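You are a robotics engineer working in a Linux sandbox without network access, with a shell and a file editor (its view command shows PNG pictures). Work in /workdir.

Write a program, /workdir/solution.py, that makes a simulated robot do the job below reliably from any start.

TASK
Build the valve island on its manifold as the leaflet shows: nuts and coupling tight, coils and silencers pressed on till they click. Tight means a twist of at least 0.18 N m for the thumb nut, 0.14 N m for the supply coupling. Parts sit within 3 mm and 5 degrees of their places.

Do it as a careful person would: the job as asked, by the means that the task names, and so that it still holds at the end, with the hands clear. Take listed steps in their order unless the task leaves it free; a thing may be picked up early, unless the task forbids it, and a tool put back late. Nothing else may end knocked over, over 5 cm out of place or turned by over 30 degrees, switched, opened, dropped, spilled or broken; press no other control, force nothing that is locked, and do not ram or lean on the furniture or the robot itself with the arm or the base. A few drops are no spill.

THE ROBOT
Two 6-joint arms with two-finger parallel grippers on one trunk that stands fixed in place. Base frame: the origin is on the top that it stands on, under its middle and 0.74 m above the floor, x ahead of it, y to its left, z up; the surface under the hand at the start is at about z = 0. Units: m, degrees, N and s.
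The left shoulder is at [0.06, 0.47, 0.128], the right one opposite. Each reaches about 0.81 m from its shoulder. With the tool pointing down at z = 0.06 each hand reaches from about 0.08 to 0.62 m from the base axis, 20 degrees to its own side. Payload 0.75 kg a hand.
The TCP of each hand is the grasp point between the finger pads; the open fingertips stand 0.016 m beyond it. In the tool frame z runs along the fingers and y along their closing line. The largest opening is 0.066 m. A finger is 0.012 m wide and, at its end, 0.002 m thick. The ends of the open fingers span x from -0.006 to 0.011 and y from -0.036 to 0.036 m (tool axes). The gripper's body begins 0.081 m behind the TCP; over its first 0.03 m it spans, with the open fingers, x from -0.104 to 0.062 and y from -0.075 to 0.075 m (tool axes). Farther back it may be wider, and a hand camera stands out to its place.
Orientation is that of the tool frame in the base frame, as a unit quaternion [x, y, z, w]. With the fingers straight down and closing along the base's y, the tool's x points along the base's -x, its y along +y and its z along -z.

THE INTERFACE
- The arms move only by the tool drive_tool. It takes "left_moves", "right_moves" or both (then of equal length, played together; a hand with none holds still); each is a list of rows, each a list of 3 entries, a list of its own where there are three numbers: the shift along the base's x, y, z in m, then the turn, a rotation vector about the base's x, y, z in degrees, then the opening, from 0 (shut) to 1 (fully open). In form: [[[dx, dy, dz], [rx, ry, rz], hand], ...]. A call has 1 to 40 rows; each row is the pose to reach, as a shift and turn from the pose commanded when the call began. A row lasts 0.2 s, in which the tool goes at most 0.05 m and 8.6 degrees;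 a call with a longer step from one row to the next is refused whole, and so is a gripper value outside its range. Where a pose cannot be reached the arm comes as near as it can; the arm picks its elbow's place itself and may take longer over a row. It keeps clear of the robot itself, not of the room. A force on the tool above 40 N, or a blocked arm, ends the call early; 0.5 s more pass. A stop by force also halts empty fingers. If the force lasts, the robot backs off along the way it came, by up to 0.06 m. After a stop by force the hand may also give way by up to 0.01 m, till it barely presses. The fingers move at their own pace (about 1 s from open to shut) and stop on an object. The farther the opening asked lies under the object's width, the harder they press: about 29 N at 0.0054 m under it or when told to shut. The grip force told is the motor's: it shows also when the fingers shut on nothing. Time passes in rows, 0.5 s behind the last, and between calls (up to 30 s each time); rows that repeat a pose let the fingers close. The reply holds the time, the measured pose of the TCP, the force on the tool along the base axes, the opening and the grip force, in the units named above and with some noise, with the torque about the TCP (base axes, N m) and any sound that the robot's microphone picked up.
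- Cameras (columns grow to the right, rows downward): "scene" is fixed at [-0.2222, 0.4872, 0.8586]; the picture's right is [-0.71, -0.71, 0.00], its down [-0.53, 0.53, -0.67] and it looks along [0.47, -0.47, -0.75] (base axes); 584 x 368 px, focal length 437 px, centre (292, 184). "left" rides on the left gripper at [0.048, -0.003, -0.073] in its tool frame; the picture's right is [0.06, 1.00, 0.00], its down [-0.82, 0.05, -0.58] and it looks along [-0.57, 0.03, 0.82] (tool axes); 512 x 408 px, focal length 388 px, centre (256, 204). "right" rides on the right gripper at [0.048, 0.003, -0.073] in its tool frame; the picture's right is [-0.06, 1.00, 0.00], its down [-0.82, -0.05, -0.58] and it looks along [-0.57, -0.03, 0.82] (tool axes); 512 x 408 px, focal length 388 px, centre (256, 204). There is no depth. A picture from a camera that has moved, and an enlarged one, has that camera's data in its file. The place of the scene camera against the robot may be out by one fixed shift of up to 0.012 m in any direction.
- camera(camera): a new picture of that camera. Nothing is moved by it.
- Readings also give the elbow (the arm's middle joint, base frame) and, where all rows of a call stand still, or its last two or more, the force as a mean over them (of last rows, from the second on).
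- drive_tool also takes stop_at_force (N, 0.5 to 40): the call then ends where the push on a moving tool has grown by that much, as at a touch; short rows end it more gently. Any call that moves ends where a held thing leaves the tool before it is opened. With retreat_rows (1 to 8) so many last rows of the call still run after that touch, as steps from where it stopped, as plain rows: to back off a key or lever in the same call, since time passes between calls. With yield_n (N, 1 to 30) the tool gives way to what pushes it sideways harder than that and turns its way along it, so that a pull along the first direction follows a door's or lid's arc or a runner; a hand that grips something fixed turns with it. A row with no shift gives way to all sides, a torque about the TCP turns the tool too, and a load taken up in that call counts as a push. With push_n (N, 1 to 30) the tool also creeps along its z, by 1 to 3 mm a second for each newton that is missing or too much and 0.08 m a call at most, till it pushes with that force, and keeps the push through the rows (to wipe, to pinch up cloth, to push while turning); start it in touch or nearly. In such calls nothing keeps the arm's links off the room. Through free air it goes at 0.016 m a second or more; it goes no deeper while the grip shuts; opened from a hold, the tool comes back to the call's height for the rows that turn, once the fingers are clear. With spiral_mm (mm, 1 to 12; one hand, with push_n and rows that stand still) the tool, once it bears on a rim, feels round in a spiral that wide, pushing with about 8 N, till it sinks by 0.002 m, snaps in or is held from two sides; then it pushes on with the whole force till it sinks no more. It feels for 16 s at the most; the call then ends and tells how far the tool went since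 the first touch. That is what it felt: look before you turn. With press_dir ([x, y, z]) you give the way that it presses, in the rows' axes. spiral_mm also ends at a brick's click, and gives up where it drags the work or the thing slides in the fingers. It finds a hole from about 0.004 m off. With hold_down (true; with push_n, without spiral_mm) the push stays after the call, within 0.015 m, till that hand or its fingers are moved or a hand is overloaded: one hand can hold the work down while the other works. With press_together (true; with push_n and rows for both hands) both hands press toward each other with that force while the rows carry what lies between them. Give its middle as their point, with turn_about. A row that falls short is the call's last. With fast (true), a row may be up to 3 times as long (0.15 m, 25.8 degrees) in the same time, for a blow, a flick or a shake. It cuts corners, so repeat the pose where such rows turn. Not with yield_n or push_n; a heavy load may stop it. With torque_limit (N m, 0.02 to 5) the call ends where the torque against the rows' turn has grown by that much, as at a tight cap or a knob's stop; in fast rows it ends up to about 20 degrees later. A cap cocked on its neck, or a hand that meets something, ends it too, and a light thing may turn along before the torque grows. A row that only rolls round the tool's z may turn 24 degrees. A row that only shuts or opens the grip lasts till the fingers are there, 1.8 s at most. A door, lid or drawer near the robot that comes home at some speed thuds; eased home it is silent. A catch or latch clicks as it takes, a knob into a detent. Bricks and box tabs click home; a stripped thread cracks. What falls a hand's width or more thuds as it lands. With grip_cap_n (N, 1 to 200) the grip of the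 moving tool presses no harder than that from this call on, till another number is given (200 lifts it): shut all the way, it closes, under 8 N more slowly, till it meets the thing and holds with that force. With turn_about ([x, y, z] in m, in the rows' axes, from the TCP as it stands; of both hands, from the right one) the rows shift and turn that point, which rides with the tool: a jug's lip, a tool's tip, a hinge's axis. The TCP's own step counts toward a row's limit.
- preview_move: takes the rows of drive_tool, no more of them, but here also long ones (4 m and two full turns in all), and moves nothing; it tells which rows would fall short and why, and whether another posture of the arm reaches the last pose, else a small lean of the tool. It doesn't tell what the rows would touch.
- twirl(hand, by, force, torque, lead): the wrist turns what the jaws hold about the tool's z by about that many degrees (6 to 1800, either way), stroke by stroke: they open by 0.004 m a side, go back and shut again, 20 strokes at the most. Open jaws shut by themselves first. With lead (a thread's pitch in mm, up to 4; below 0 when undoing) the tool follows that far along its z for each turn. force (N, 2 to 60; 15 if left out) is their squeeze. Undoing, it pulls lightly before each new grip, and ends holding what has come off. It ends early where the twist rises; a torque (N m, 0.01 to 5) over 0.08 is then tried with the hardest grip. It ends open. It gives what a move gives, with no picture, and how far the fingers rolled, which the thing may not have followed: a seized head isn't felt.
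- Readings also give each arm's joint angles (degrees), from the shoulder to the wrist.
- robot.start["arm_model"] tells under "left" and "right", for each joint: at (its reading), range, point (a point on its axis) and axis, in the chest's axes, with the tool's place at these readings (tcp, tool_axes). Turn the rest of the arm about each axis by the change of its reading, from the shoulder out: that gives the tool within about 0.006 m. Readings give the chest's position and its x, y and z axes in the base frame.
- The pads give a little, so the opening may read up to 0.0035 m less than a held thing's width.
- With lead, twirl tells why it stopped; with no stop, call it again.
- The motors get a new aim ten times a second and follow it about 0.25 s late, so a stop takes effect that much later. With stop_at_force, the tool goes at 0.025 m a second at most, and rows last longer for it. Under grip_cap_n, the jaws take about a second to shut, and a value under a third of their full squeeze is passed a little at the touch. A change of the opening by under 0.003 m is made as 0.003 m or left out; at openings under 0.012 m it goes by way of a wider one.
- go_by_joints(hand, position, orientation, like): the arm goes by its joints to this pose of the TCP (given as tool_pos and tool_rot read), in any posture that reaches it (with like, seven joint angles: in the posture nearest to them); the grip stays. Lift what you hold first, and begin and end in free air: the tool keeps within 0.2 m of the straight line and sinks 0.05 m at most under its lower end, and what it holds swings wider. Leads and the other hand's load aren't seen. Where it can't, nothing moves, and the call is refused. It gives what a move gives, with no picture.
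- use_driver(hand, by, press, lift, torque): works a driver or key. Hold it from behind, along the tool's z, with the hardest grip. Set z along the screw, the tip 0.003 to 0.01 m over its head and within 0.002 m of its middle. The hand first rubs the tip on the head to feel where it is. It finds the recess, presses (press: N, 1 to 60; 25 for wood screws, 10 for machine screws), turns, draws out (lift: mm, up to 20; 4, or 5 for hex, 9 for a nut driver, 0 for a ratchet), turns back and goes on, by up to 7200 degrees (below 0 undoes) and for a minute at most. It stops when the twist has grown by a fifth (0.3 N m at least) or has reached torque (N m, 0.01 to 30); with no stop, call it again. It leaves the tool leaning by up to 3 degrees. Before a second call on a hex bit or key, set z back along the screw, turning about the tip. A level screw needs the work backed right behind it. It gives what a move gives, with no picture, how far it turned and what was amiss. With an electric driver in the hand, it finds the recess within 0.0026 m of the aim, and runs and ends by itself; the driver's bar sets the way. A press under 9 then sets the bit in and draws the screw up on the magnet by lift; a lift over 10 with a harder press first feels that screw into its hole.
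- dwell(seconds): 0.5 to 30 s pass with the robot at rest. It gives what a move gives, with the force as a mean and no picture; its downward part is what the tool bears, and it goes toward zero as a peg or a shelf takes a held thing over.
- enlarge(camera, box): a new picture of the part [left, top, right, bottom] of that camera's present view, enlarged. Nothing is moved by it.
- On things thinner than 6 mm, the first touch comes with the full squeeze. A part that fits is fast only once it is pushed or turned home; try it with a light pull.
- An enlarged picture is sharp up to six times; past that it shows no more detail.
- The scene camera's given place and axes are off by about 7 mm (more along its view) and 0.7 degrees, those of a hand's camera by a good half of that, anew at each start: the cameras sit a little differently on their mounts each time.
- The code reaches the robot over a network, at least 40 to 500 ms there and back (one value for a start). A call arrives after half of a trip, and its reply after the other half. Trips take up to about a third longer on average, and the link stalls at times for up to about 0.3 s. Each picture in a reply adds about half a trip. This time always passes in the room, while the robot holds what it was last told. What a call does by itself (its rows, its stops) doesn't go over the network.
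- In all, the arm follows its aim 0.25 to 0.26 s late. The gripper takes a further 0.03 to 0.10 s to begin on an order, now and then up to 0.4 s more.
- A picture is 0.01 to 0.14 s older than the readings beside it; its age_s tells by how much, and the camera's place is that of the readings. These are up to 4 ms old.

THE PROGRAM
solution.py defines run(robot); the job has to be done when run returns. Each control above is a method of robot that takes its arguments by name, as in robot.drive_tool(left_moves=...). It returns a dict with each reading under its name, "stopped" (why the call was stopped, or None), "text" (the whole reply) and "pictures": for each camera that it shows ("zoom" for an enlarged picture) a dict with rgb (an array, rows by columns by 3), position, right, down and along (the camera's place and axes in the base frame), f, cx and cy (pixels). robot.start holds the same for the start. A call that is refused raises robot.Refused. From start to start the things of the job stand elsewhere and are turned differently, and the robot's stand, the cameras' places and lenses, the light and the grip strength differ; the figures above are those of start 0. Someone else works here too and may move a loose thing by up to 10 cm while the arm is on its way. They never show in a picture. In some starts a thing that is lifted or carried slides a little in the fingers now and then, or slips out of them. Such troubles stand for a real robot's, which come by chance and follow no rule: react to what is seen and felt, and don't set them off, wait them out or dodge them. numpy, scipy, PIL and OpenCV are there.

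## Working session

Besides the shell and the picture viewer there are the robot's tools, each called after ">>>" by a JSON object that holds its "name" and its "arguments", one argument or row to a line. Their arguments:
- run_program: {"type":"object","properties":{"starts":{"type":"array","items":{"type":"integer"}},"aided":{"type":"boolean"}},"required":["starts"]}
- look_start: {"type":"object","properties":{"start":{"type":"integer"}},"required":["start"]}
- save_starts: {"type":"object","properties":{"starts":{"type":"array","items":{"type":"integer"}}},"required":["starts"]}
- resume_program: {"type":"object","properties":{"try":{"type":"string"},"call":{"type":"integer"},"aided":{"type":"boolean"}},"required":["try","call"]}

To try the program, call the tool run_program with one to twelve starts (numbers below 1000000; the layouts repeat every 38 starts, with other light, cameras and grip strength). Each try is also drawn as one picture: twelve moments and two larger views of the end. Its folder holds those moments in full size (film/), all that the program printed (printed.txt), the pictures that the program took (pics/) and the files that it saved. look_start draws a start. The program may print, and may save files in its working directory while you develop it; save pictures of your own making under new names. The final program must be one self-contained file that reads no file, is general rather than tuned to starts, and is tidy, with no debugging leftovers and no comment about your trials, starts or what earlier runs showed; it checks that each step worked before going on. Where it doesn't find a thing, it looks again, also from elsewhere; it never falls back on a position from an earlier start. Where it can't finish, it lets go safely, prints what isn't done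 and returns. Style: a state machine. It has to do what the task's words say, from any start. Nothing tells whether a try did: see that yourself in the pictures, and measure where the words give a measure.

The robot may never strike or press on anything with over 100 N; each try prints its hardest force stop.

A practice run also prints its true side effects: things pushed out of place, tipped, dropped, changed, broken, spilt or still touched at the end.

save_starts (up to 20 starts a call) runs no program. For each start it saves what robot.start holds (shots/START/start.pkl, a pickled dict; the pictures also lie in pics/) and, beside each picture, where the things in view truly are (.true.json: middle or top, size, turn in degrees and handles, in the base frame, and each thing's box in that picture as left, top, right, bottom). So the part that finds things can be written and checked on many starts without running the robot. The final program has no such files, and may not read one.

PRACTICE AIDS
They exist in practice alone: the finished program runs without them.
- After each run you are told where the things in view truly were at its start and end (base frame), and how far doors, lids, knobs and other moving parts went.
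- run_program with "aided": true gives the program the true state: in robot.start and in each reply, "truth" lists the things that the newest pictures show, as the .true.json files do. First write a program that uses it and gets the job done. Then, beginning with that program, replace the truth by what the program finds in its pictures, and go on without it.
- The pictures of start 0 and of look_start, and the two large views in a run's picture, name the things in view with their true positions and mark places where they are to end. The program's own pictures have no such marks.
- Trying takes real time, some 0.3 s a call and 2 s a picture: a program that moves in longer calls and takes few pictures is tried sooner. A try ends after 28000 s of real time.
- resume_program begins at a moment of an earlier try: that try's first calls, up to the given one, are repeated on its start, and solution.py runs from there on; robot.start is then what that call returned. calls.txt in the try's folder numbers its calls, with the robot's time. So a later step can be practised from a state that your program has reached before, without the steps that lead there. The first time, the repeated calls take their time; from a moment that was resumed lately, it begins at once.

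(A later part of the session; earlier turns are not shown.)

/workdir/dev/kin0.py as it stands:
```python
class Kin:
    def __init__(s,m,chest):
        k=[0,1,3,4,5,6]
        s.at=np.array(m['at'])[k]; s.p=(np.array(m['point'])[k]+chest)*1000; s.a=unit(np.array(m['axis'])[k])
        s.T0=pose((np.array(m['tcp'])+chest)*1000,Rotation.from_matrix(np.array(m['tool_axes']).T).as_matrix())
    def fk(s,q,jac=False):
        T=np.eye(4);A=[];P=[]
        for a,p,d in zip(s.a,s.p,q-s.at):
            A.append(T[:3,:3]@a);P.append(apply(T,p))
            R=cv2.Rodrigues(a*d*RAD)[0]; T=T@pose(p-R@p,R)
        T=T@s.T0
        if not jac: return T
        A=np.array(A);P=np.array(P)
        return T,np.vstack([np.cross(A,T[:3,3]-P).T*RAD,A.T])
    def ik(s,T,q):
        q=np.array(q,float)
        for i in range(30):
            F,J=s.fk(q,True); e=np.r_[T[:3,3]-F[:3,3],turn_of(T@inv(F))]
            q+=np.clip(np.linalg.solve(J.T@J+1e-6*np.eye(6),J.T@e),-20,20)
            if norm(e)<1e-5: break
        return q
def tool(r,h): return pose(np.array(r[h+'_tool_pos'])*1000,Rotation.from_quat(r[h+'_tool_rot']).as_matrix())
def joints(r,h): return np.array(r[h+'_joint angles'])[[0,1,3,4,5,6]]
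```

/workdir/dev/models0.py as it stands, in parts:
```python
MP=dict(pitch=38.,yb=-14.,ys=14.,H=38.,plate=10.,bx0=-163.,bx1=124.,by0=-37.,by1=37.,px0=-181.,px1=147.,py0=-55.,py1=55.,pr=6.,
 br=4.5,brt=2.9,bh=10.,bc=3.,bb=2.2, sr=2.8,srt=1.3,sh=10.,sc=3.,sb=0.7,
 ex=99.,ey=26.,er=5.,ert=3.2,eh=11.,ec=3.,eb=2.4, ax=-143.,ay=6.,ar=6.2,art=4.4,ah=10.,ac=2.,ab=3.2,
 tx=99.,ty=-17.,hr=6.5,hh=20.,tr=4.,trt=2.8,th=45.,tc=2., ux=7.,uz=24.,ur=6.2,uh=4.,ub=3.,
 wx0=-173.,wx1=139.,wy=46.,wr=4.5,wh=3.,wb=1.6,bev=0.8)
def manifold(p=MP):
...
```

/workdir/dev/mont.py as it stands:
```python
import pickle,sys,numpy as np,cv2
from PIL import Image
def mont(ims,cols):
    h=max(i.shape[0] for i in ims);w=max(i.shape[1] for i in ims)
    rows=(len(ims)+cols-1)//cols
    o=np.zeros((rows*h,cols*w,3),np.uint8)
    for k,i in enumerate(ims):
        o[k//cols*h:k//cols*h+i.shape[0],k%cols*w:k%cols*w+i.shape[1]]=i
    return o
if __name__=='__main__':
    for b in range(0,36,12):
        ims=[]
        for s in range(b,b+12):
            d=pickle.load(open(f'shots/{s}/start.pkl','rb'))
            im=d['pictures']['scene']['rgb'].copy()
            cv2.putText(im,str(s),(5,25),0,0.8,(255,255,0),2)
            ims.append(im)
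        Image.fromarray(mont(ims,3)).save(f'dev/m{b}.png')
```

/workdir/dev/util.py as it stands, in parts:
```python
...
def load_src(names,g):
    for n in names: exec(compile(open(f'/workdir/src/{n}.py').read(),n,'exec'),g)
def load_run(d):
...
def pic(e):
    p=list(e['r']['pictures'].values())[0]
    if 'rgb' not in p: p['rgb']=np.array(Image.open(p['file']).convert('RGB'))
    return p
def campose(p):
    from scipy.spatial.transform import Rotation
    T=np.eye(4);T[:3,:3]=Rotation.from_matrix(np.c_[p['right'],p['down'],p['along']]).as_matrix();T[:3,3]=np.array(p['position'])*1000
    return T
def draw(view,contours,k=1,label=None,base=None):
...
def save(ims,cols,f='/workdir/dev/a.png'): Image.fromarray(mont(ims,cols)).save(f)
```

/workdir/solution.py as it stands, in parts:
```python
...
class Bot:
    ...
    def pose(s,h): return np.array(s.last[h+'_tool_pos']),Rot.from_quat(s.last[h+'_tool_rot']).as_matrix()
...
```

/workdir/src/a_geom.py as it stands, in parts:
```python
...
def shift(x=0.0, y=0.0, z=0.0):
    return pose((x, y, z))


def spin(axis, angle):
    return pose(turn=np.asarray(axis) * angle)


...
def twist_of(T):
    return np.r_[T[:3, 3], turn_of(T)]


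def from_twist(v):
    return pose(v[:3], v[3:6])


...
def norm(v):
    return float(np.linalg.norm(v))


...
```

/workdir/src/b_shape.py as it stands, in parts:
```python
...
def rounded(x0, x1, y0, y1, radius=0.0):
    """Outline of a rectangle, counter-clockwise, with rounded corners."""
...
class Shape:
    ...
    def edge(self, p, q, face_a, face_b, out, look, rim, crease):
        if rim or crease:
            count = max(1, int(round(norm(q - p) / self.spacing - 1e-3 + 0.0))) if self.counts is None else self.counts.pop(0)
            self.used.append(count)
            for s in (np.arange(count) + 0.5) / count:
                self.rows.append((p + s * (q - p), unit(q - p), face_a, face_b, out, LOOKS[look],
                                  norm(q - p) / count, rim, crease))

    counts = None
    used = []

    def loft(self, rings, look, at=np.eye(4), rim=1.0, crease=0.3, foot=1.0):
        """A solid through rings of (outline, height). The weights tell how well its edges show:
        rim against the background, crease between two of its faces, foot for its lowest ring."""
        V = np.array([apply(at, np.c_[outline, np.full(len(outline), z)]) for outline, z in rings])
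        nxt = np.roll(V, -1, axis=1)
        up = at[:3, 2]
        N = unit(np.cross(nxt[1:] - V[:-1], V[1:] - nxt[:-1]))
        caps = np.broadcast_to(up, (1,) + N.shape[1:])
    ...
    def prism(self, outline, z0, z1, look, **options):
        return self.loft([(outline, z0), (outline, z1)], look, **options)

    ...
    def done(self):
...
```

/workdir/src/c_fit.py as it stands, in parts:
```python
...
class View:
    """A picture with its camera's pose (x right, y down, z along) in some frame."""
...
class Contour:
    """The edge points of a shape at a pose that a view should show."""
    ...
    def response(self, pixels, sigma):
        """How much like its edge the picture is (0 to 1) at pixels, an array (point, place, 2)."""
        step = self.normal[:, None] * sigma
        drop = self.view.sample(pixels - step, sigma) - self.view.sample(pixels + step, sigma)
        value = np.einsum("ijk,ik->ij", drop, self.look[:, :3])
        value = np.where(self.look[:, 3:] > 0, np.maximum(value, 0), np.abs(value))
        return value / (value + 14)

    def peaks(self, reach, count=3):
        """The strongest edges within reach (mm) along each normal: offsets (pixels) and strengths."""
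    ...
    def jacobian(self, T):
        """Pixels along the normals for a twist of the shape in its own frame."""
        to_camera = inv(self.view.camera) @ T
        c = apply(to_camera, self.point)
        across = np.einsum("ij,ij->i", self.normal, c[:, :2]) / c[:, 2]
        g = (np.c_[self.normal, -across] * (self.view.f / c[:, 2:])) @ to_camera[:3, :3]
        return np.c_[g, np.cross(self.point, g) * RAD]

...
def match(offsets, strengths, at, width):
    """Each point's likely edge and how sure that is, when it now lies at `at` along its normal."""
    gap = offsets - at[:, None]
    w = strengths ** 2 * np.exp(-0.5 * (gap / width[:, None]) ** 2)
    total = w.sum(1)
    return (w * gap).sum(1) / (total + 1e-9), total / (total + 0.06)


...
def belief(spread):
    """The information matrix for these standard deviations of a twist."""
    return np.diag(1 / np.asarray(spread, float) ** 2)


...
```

View /workdir/dev/a.png

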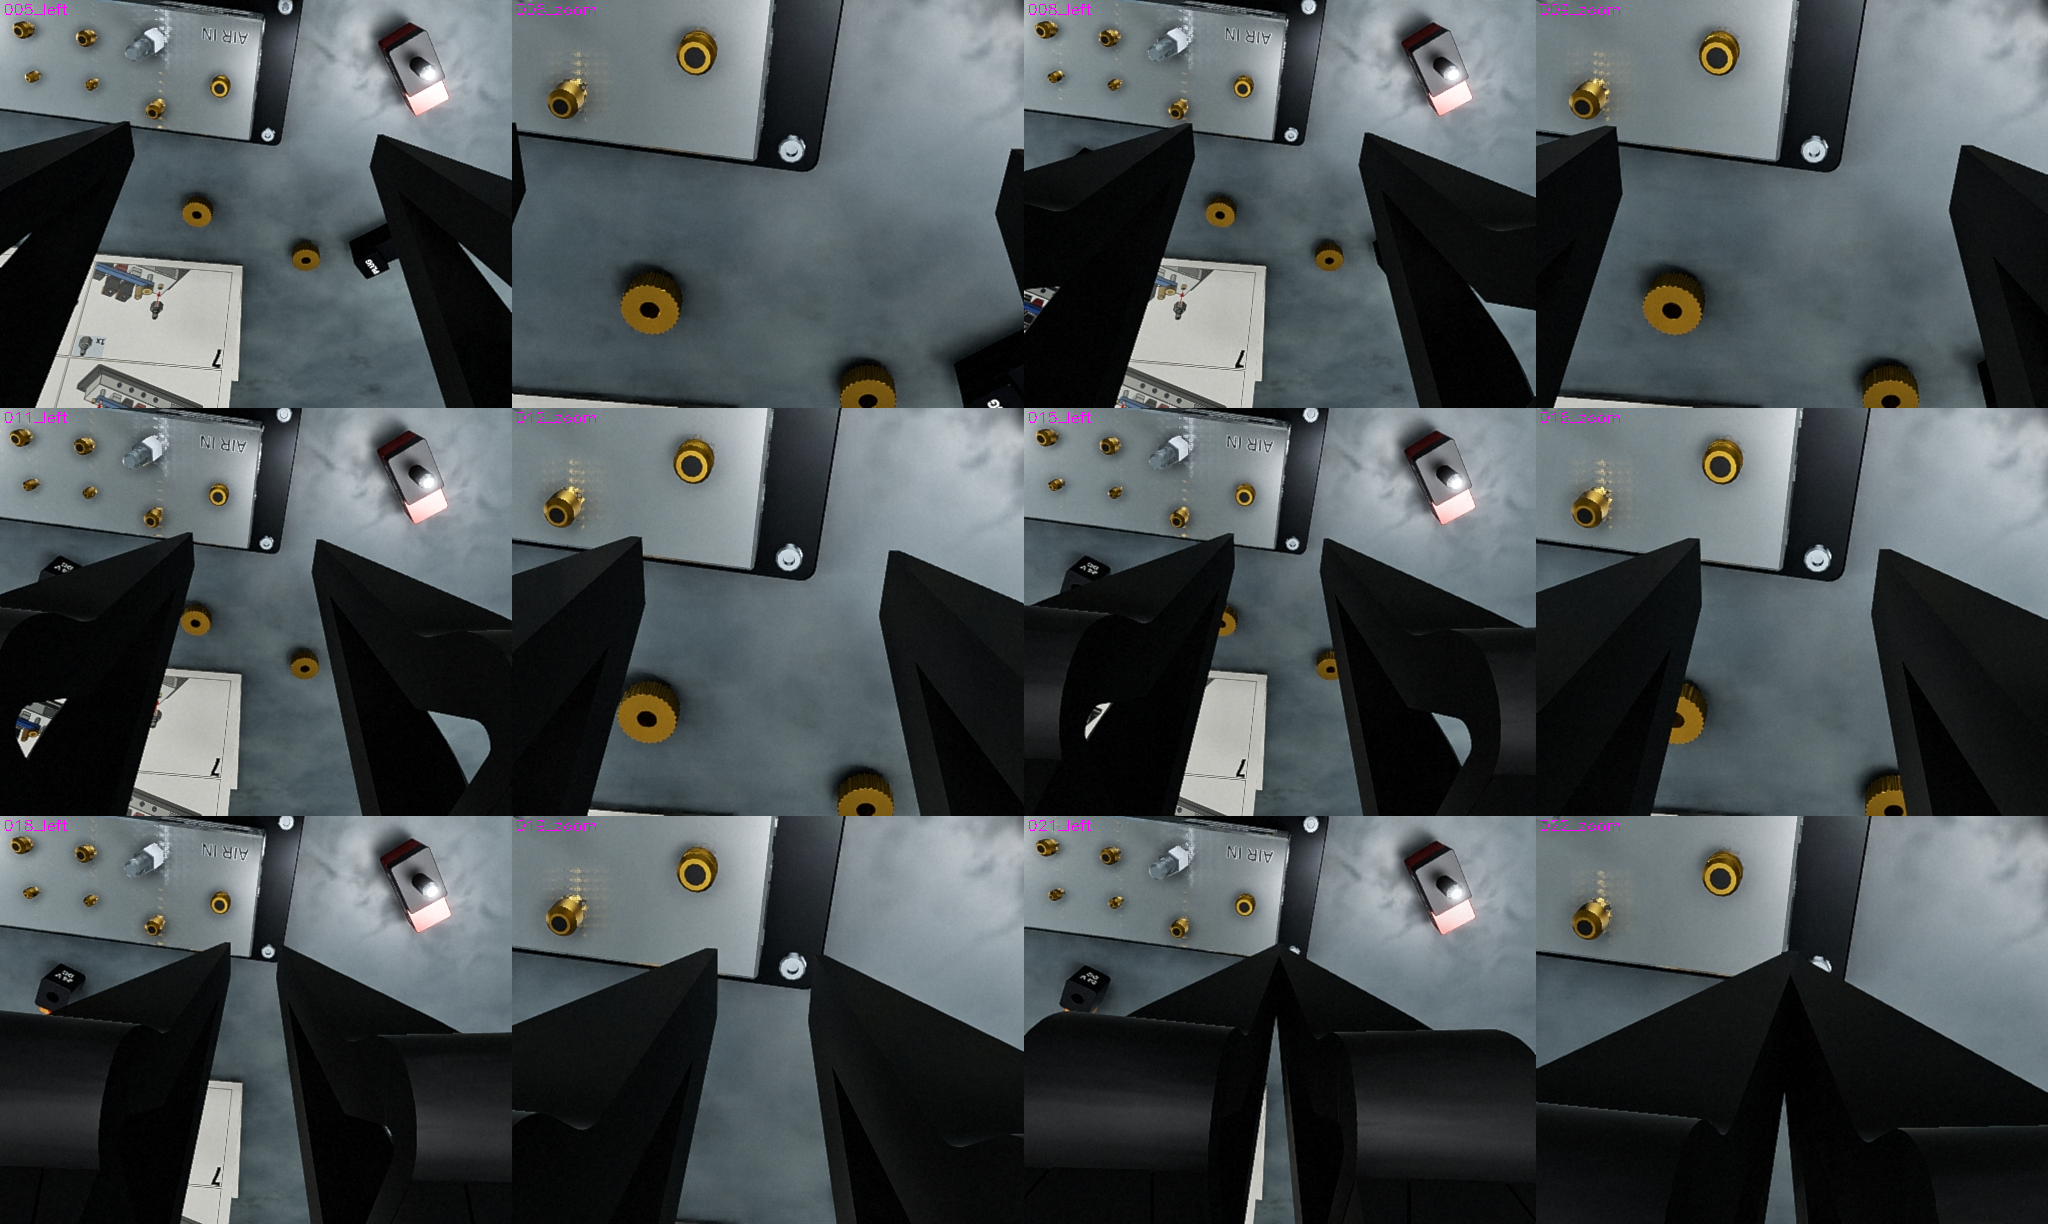

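View /workdir/dev/b.png

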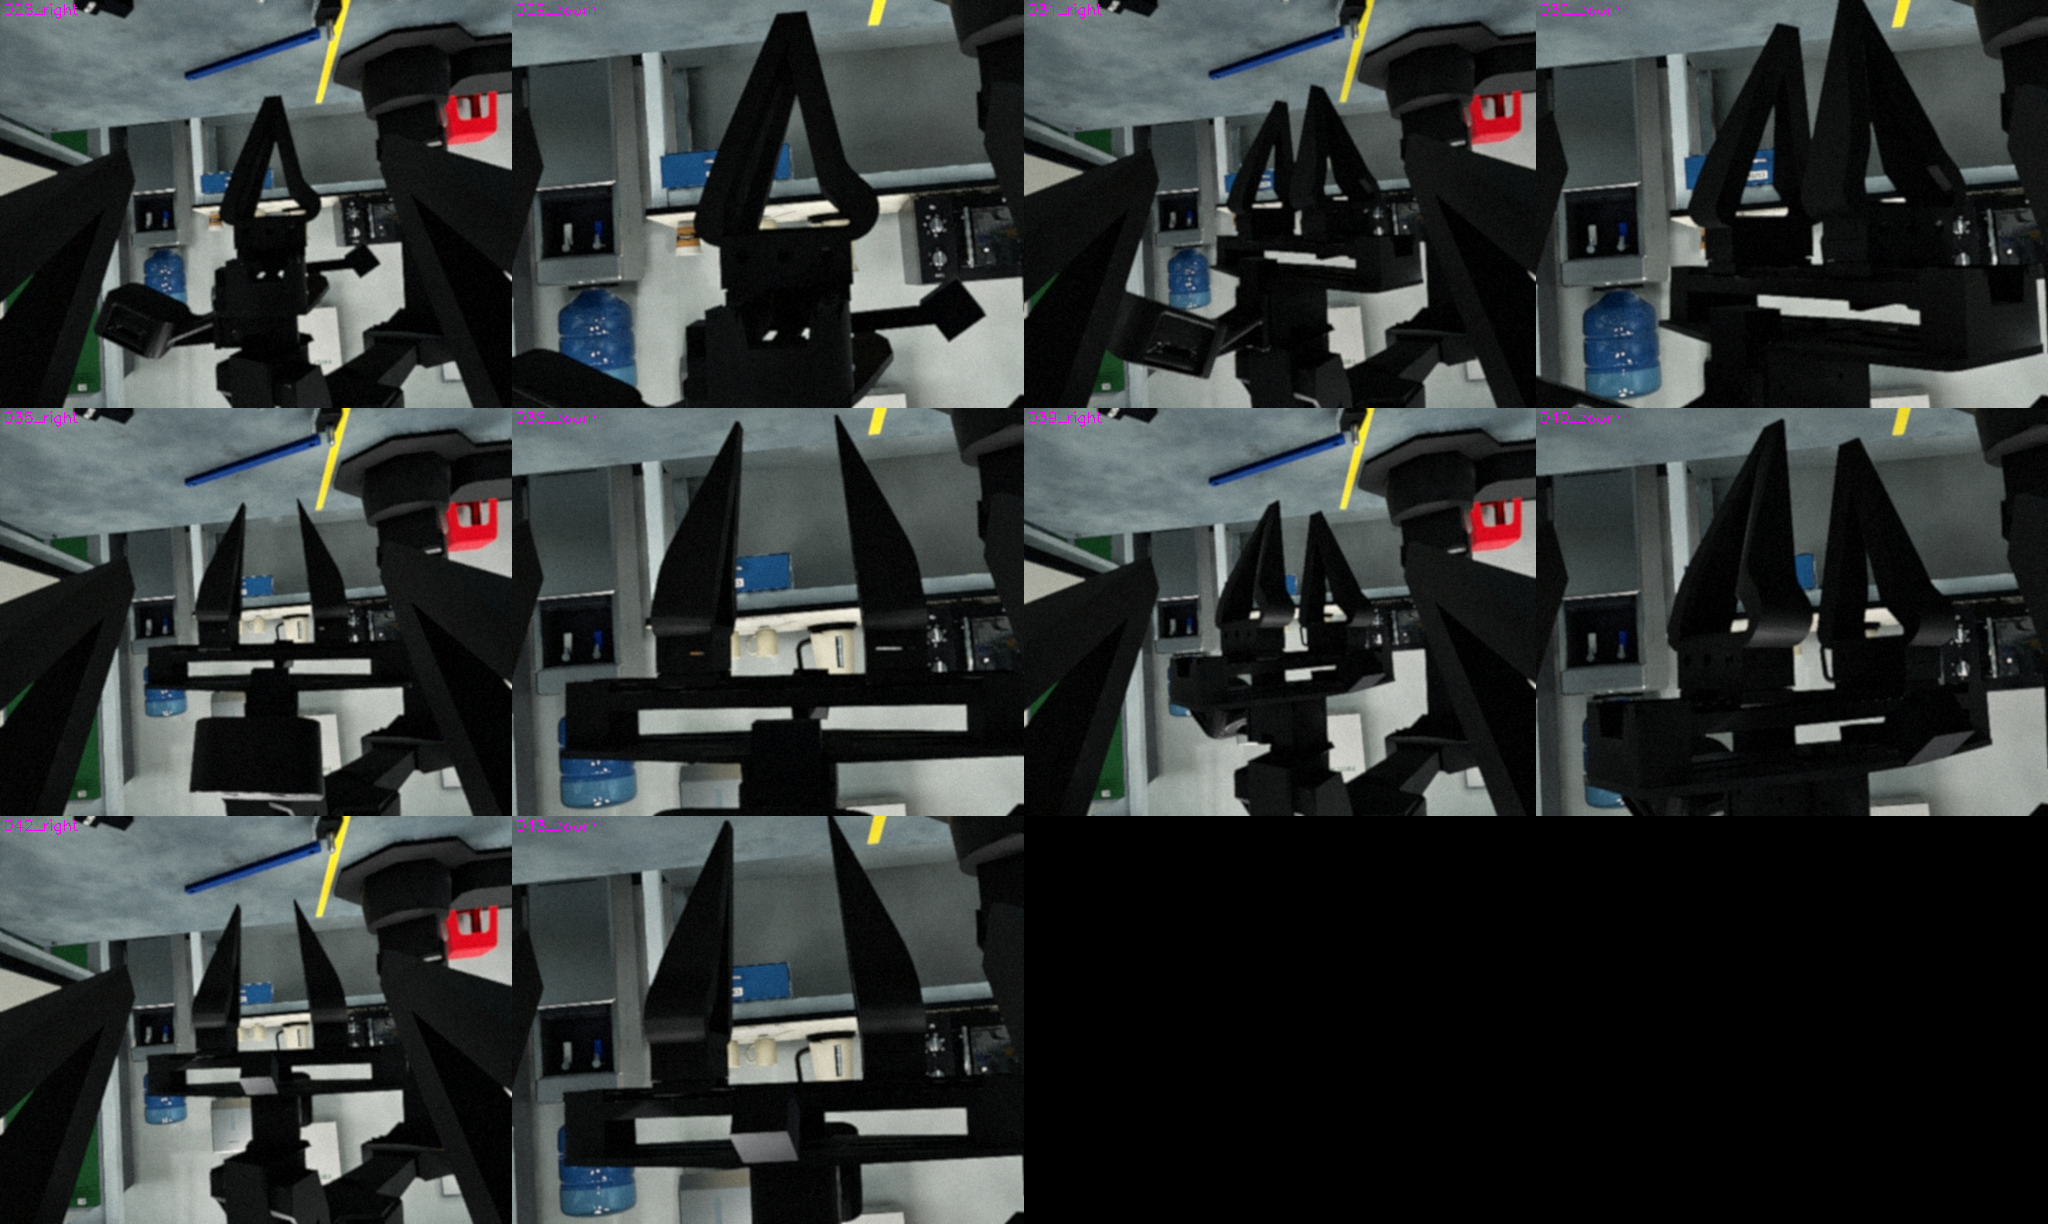

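```bash
cd /workdir; python3 - <<'E'
s=open('src/b_shape.py').read()
s=s.replace("""            count = max(1, int(round(norm(q - p) / self.spacing - 1e-3 + 0.0))) if self.counts is None else self.counts.pop(0)
            self.used.append(count)
""","""            count = self.pieces(norm(q - p))
""").replace("""    counts = None
    used = []
""","""    def pieces(self, length):
        return max(1, round(length / self.spacing))
""")
open('src/b_shape.py','w').write(s)
E
cd dev; cat > ba.py <<'E'
from util import *
load_src(['a_geom','b_shape','c_fit'],globals()); exec(open('/workdir/dev/kin0.py').read())
_Shape=Shape
class Shape(_Shape):
    tape=None; replay=None
    def pieces(s,l):
        if Shape.replay is not None: return next(Shape.replay)
        n=_Shape.pieces(s,l)
        if Shape.tape is not None: Shape.tape.append(n)
        return n
def with_derivs(factory,P,names,eps=0.01):
    Shape.tape=[];Shape.replay=None
    S=factory(P);tape=Shape.tape;Shape.tape=None;D=[]
    for n in names:
        Shape.replay=iter(tape);Q=dict(P);Q[n]+=eps
        D.append((factory(Q).point-S.point)/eps)
    Shape.replay=None
    return S,np.array(D)
def search(shape,T,views,blockers,span=12,step=1.0):
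    "2D shift search in the first view"
    v=views[0];c=Contour(shape,T,v,blockers,most=300)
    if len(c.index)<10: return T
    sc=np.median(c.scale);g=np.arange(-span,span+.1,step)*sc
    d=np.array(np.meshgrid(g,g)).reshape(2,-1).T
    r=c.response(c.pixels[:,None]+d[None],max(1.0,round(step*sc*0.6*2)/2))
    w=c.weight*np.where(c.look[:,3]>0,1,0.3)
    b=d[np.argmax(w@r)]/sc
    return pose(v.camera[:3,:2]@b)@T
def ba_step(factory,P,names,groups,reach,damp=1.0,most=1500,fixed_prior=None):
    """groups: dict(T,views,blockers,prior,T0[,factory])"""
    cache={}
    n=len(names);HH=np.eye(n)*damp;gg=np.zeros(n);keep=[]
    for G in groups:
        key=G.get('arg',())
        if key not in cache: cache[key]=with_derivs(lambda p:factory(p,*key),P,names)
        S,D=cache[key]
        T=G['T'];A=np.zeros((6+n,6+n));b=np.zeros(6+n);f=t=0
        for v in G['views']:
            c=Contour(S,T,v,G['blockers'],most=most)
            if len(c.index)<4: continue
            off,st=c.peaks(reach);gap,sure=match(off,st,np.zeros(len(off)),np.maximum(0.35*reach*c.scale,0.8))
            J=c.jacobian(T);Jp=np.einsum('kij,ij->ik',D[:,c.index],J[:,:3]);J=np.c_[J,Jp]
            w=c.weight*sure/(1+(0.12*c.scale)**2)
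            A+=(J.T*w)@J;b+=(J.T*w)@gap;f+=c.weight@sure;t+=c.weight.sum()
        G['q']=f/(t+1e-9)
        A[:6,:6]+=G['prior'];b[:6]+=G['prior']@twist_of(inv(T)@G['T0'])
        Ai=np.linalg.inv(A[:6,:6])
        HH+=A[6:,6:]-A[6:,:6]@Ai@A[:6,6:];gg+=b[6:]-A[6:,:6]@Ai@b[:6]
        keep.append((Ai,A[:6,6:],b[:6]))
    dp=np.linalg.solve(HH,gg)
    for G,(Ai,B,b) in zip(groups,keep): G['T']=G['T']@from_twist(Ai@(b-B@dp))
    for k,d in zip(names,dp): P[k]+=d
    return dp,np.sqrt(np.diag(np.linalg.inv(HH)))
def show(P,names=None,sd=None):
    print(', '.join(f'{k}={P[k]:.2f}'+(f'({sd[i]:.2f})' if sd is not None else '') for i,k in enumerate(names or P)))
E
cat > fingers0.py <<'E'
FP=dict(xa0=-4.5,xb0=4.5,t0=2.,g0=0.,xa1=-22.,xb1=22.,t1=21.5,g1=1.,z0=16.)
def fingers(p,w=66.):
    p=type('P',(),p); s=Shape(1.0)
    for sg in (1,-1):
        def ring(xa,xb,g,t): return rounded(xa,xb,*sorted((sg*(w/2+g),sg*(w/2+t))))
        s.loft([(ring(p.xa1,p.xb1,p.g1,p.t1),-34),(ring(p.xa0,p.xb0,p.g0,p.t0),p.z0)],'black',crease=0,foot=0)
        s.prism(rounded(-28,31,*sorted((sg*(w/2+1),sg*(w/2+29)))),-62,-44,'black',rim=0,crease=0)
    return s.done()
E
cat > t3.py <<'E'
from ba import *
exec(open('fingers0.py').read())
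L=load_run('/workdir/runs/008_start0')
ims=[]
for e in [e for e in L if e['name']=='camera'][:11]:
    p=pic(e);v=View(p,campose(p));st=e['state']
    F=fingers(FP,st['left_gripper_width']*1000)
    print(st['left_gripper_width'],twist_of(inv(tool(st,'left'))@v.camera))
    ims.append(draw(v,[Contour(F,tool(st,'left'),v)]))
save(ims,4)
E
python3 t3.py
```

```text
0.066 [ 48.41  -2.74 -73.68 -28.07 -26.69  83.61]
0.0461 [ 48.02  -2.85 -73.87 -27.99 -26.47  83.76]
0.033 [ 48.12  -2.9  -73.78 -28.   -26.51  83.72]
0.024 [ 48.02  -2.49 -73.47 -28.03 -26.57  83.72]
0.0129 [ 47.97  -2.69 -73.56 -28.04 -26.44  83.71]
0.0 [ 47.96  -2.59 -73.87 -28.   -26.52  83.68]
0.033 [   4.97 -239.    -68.    -80.51    1.06    4.4 ]
0.033 [-164.14 -171.03  -78.7   -74.93   31.33  -33.85]
0.033 [-236.28   -4.71  -77.27  -61.21   61.55  -70.62]
0.033 [ 170.83 -162.36  -77.72  -74.93  -30.26   41.33]
0.033 [233.16   5.68 -80.79 -62.69 -61.33  77.84]
```

View /workdir/dev/a.png

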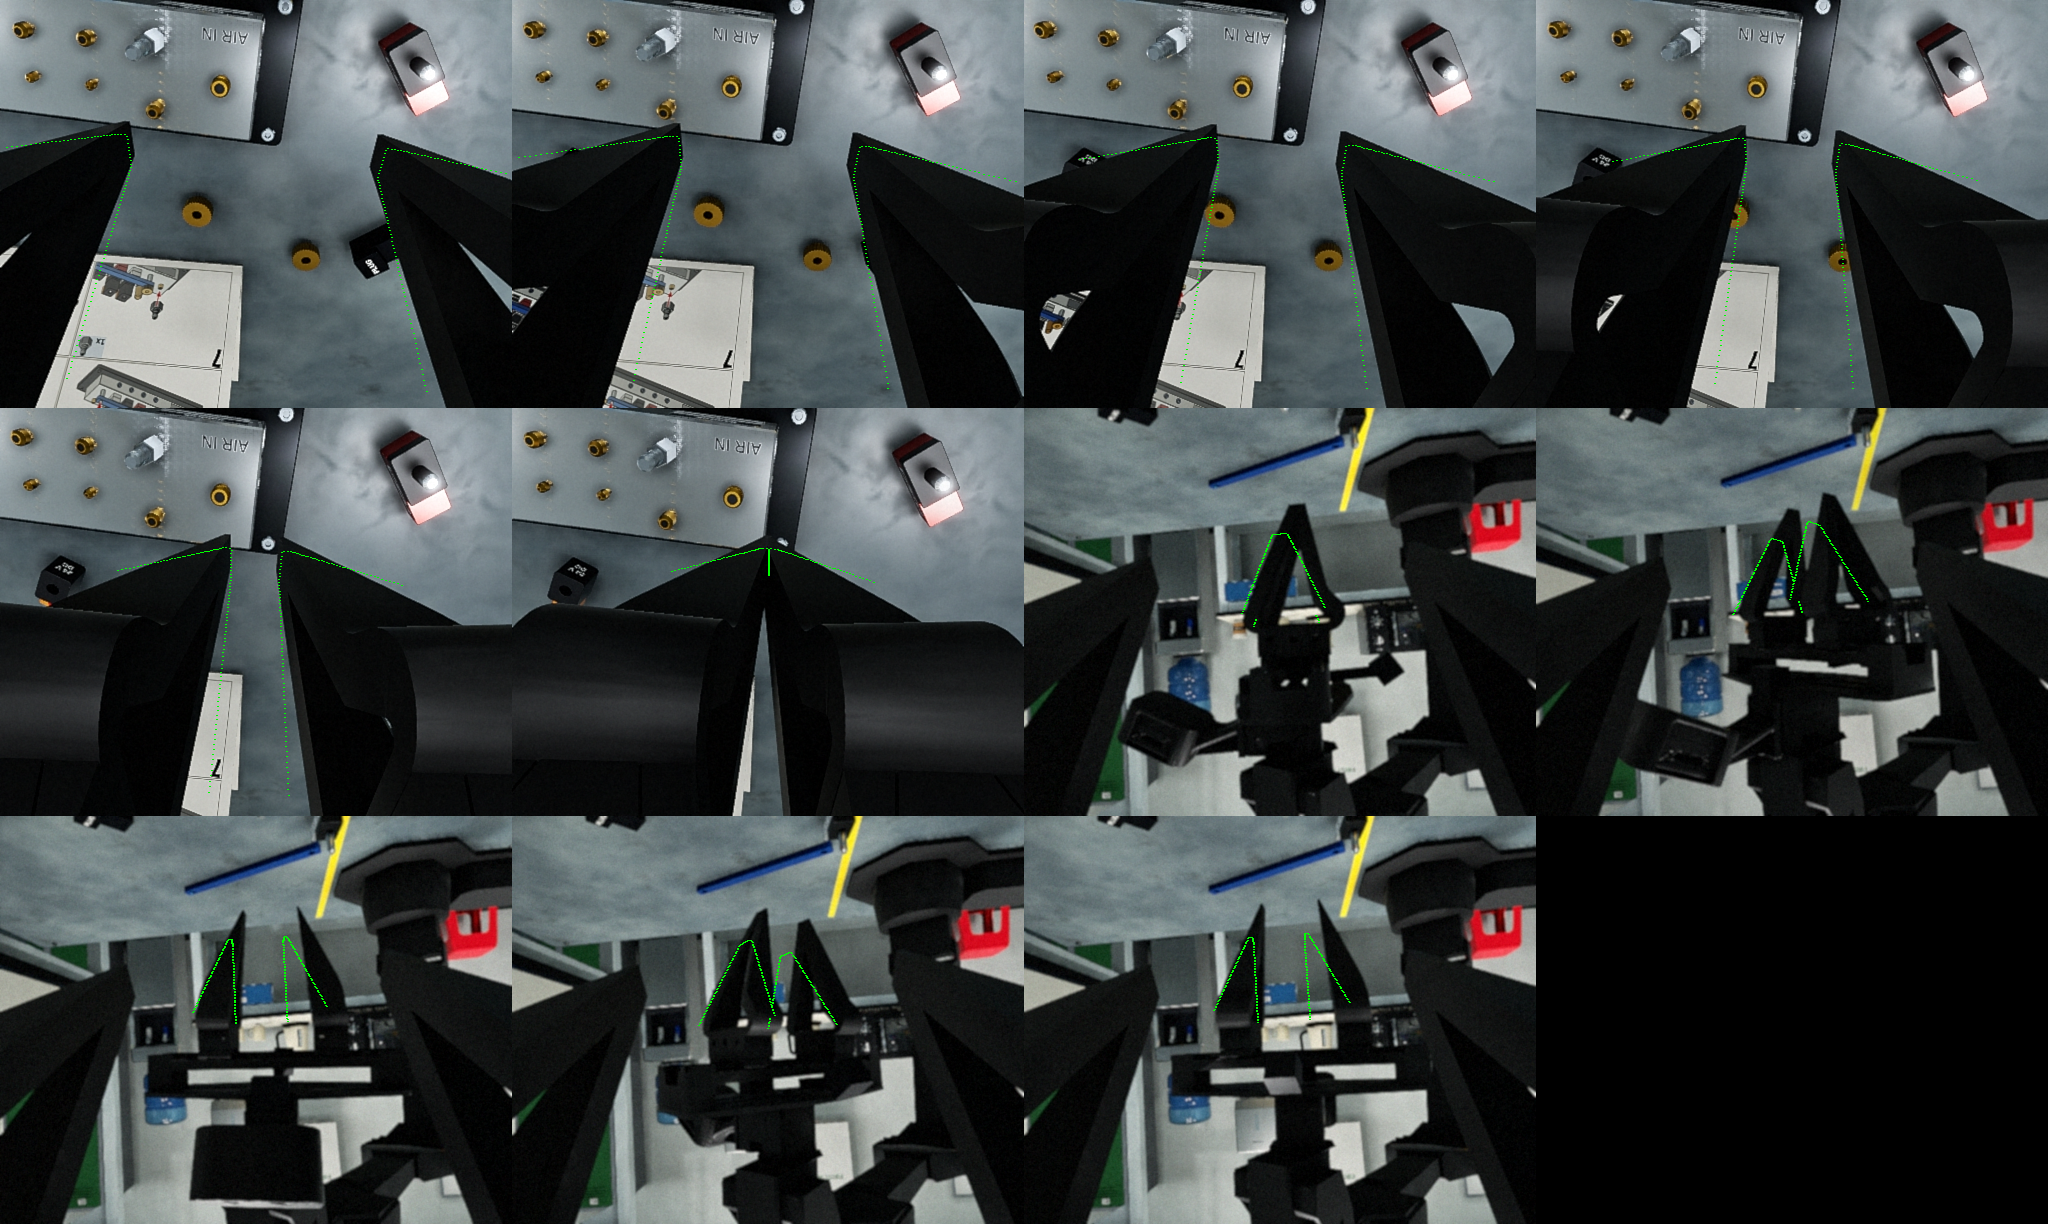

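```bash
cd /workdir/dev; cat > t4.py <<'E'
from ba import *
exec(open('fingers0.py').read())
L=load_run('/workdir/runs/008_start0')
FP.update(xa1=-18,xb1=17,t1=19,xa0=-4.5,xb0=4.5)
G=[]
for i,e in enumerate(L):
    if e['name']=='camera' and len(G)<11:
        st=e['state'];T=tool(st,'left')
        vs=[]
        for ee in (L[i+1],e):
            p=pic(ee); vs.append(View(p,campose(p)))
        w=st['left_gripper_width']*1000
        if len(G)<6: vs[0].camera=vs[1].camera
        F=fingers(FP,w)
        T=search(F,T,vs[::-1] if len(G)<6 else vs,[],25 if len(G)>5 else 5)
        G.append(dict(T=T,T0=T,views=vs,blockers=[],arg=(w,),prior=belief([10,10,10,.5,.5,.5] if len(G)<6 else [20,20,20,4,4,4]),tool=tool(st,'left')))
del G[5]
names=['xb0','t0','g0','xa1','xb1','t1','g1']
for it,reach in enumerate([2.5]*8+[1.2]*8+[0.6]*8):
    dp,sd=ba_step(fingers,FP,names,G,reach,damp=10)
show(FP,names,sd)
ims=[]
for g in G:
    print(twist_of(inv(g['tool'])@g['T']),g['q'])
    F=fingers(FP,*g['arg'])
    for v in g['views'][:1 if len(ims)>3 else 2]: ims.append(draw(v,[Contour(F,g['T'],v)]))
save(ims,4)
E
python3 t4.py
```

```text
xb0=5.53(0.09), t0=1.03(0.13), g0=-0.27(0.10), xa1=-22.92(0.20), xb1=15.46(0.17), t1=23.17(0.20), g1=4.94(0.09)
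[ 0.32 -0.57  5.55  0.26 -0.23 -0.12] 0.8747560495575667
[ 0.21 -0.55  5.6   0.23 -0.02  0.11] 0.8485366802493907
[ 0.51 -0.62  5.13  0.28 -0.06  0.15] 0.8982988850687834
[ 0.52 -0.26  4.99  0.3  -0.16  0.24] 0.8892323003093513
[ 1.73 -0.38  2.27  0.21  0.02  0.23] 0.8719084363460562
[13.22  3.35 21.27  5.13  0.99 -6.76] 0.8569073276864442
[  5.49 -10.1   18.06   5.14  -3.24  -3.38] 0.8696328115928047
[-10.14  -8.95  13.75   1.3   -7.26  -5.51] 0.8848199125618533
[13.52  2.47 17.33  3.1   5.31 -5.89] 0.8952067834732336
[14.05  8.66 13.83 -1.38  6.94 -5.35] 0.8983395262306797
```

View /workdir/dev/a.png

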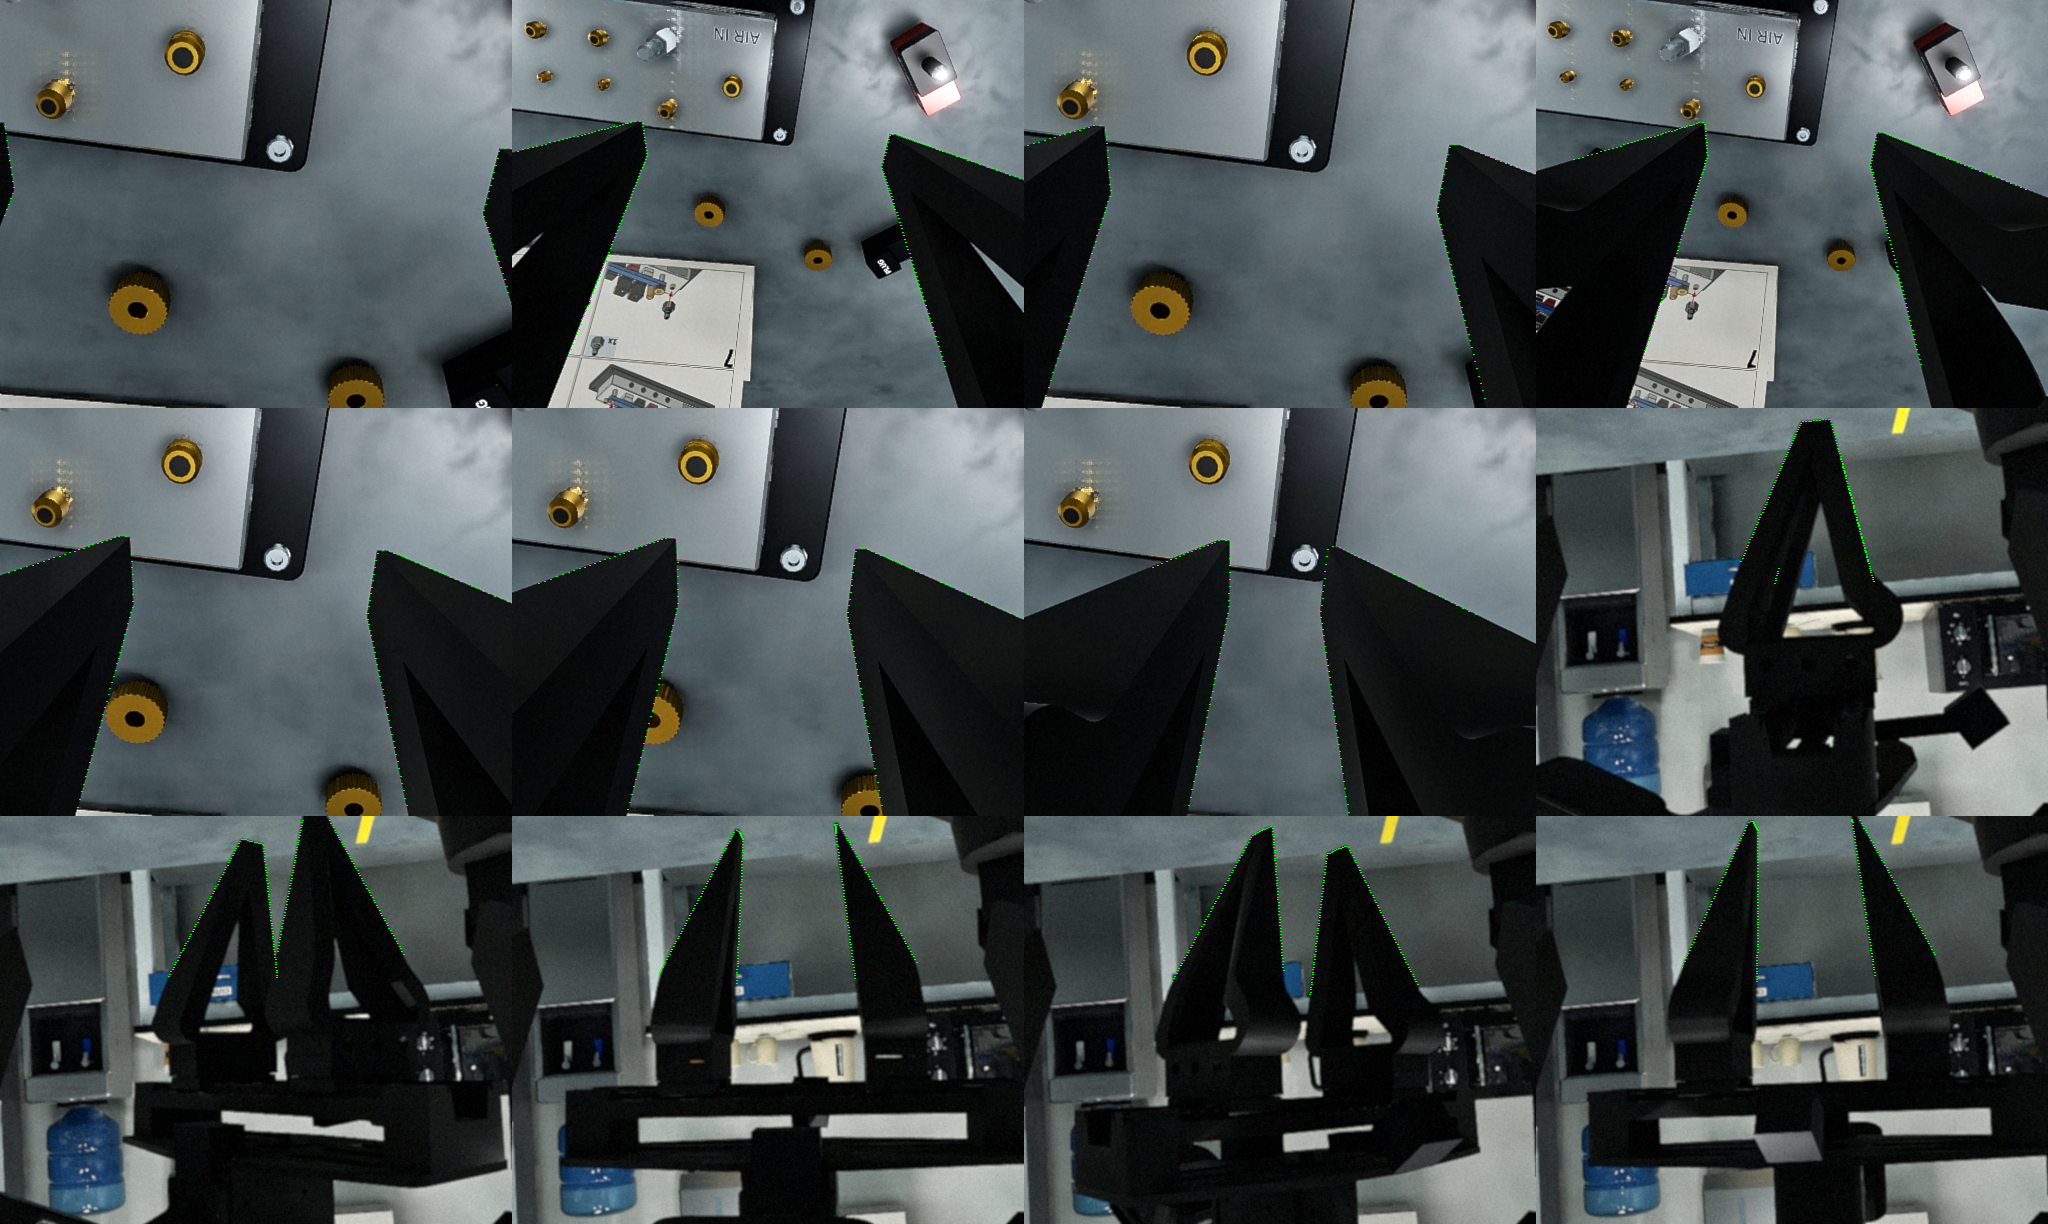

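```bash
cd /workdir/dev; cat >> fingers0.py <<'E'
FP.update(xb0=5.53,t0=1.03,g0=-0.27,xa1=-22.92,xb1=15.46,t1=23.17,g1=4.94)
E
cat > t5.py <<'E'
from ba import *
exec(open('fingers0.py').read())
F=fingers(FP,66)
for h in('left','right'):
    R=[];N=[]
    for s in range(40):
        d=pickle.load(open(f'/workdir/shots/{s}/start.pkl','rb'))
        p=d['pictures'][h];v=View(p,campose(p));T=tool(d,h)
        T1=search(F,T,[v],[],10)
        f=fit(F,T,[v],belief([5,5,5,.4,.4,.4]),reaches=(3,3,2,1,0.5),start=T1)
        R.append(np.r_[twist_of(inv(T)@f.T),f.quality]);N.append(twist_of(inv(T)@v.camera))
    R=np.array(R);print(h,'mean',np.median(R,0),'sd',R.std(0));print(R[:8]);print(np.mean(N,0),np.std(N,0))
E
python3 t5.py
cat > t6.py <<'E'
from ba import *
exec(open('fingers0.py').read());exec(open('models0.py').read())
F=fingers(FP,66)
MP.update(py0=-50,py1=50,wy=42,by0=-35,by1=35,px0=-178,px1=140,wx0=-170,wx1=132)
M=manifold(MP)
G=[]
for d in('007_start0','007_start38'):
    L=load_run('/workdir/runs/'+d);off={}
    for h in('left','right'):
        dd=pickle.load(open(f'/workdir/shots/{d.split("start")[1]}/start.pkl','rb'))
        p=dd['pictures'][h];v=View(p,campose(p));T=tool(dd,h)
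        off[h]=inv(v.camera)@fit(F,T,[v],belief([5,5,5,.4,.4,.4]),reaches=(3,3,2,1,0.5),start=search(F,T,[v],[],10)).T
    for i,e in enumerate(L):
        if e['name']=='camera':
            h=e['kw']['camera'];vs=[View(pic(x),campose(pic(x))) for x in(e,L[i+1])]
            B=[(F,vs[0].camera@off[h],1.0)]
            T0=shift(302,-68,0)@spin(Z,-93)
            best=None
            for yaw in(-5,-2.5,0,2.5,5):
              for dz in (-8,0,8):
                T=search(M,shift(z=dz)@T0@spin(Z,yaw),vs,B,18,1.5)
                f=fit(M,T0,vs[:1],belief([20,20,20,4,4,4]),B,(4,3,2),start=T)
                if best is None or f.amount>best.amount:best=f
            f=fit(M,T0,vs,belief([20,20,20,4,4,4]),B,(2,1.2),start=best.T)
            G.append(dict(T=f.T,T0=T0,views=vs,blockers=B,prior=belief([30,30,30,6,6,6]),h=h,run=d,state=e['state'],q=f.quality,off=off[h]))
for g in G:
    for v in g['views']: v.blurs={}
pickle.dump([{k:(v if k not in('views','blockers') else None) for k,v in g.items()}|dict(pics=[(v.rgb,v.f,v.centre,v.camera) for v in g['views']]) for g in G],open('man_groups.pkl','wb'))
print(np.array([g['q'] for g in G]))
save([draw(g['views'][0],[Contour(M,g['T'],g['views'][0],g['blockers'],2000)],label=i) for i,g in enumerate(G)][:34:3],4)
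E
time python3 t6.py
```

```text
left mean [ 2.37  0.29 -0.57  0.13 -0.04  0.15  0.88] sd [2.46 2.29 3.41 0.23 0.27 0.46 0.13]
[[ 0.05 -0.41  5.46  0.13 -0.15 -0.04  0.91]
 [ 6.63  1.29  1.5  -0.14 -0.03 -0.14  0.55]
 [-0.23  2.21  0.35  0.15 -0.09  0.21  0.91]
 [ 2.4   1.61 -4.93  0.21 -0.13 -0.15  0.86]
 [ 7.15 -0.49 -3.35 -0.11  0.36  0.38  0.87]
 [-0.57 -2.67  2.36  0.27 -0.04 -0.06  0.9 ]
 [ 6.1  -0.63 -0.28  0.05  0.1   0.13  0.92]
 [ 2.11  0.6  -8.46 -0.23 -0.19  0.07  0.87]]
[ 47.71  -2.92 -73.89 -28.09 -26.44  83.61] [0.38 0.36 0.18 0.08 0.06 0.07]
right mean [ 3.21 -0.   -1.14 -0.13 -0.06 -0.09  0.88] sd [2.89 2.98 3.43 0.29 0.29 0.67 0.13]
[[-0.91 -0.74 -0.84 -0.1  -0.12  0.04  0.88]
 [ 3.67 -0.51 -7.38 -0.32 -0.27 -0.41  0.85]
 [ 6.35 -2.77 -1.37 -0.01  0.42 -0.75  0.89]
 [ 5.97  0.75 -4.58 -0.23 -0.27  0.2   0.89]
 [ 0.71 -1.26  2.04 -0.42  0.27 -0.01  0.89]
 [ 6.39  1.06  1.87 -0.07 -0.62 -1.44  0.58]
 [ 8.73 -0.53  0.8  -0.26 -0.06  0.32  0.63]
 [-2.32 -2.79  2.79 -0.23 -0.72  0.08  0.91]]
[ 47.76   2.86 -73.93 -26.86 -28.54  90.19] [0.64 0.5  0.42 0.08 0.07 0.06]
[0.54 0.56 0.5  0.43 0.44 0.58 0.6  0.47 0.45 0.55 0.46 0.48 0.6  0.56 0.43 0.57 0.54 0.55 0.53 0.47 0.43 0.53 0.6  0.6  0.51 0.56 0.51 0.34 0.49 0.56 0.5  0.48 0.56 0.55 0.45 0.56 0.46 0.44 0.45
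 0.59 0.58 0.44 0.51 0.51 0.45 0.45 0.58 0.6  0.61 0.61 0.54 0.56 0.54 0.52 0.45 0.55 0.61 0.62 0.52 0.51 0.53 0.45 0.5  0.58 0.52 0.51 0.57 0.55]
real	0m49.446s
user	0m48.972s
sys	0m2.027s
```

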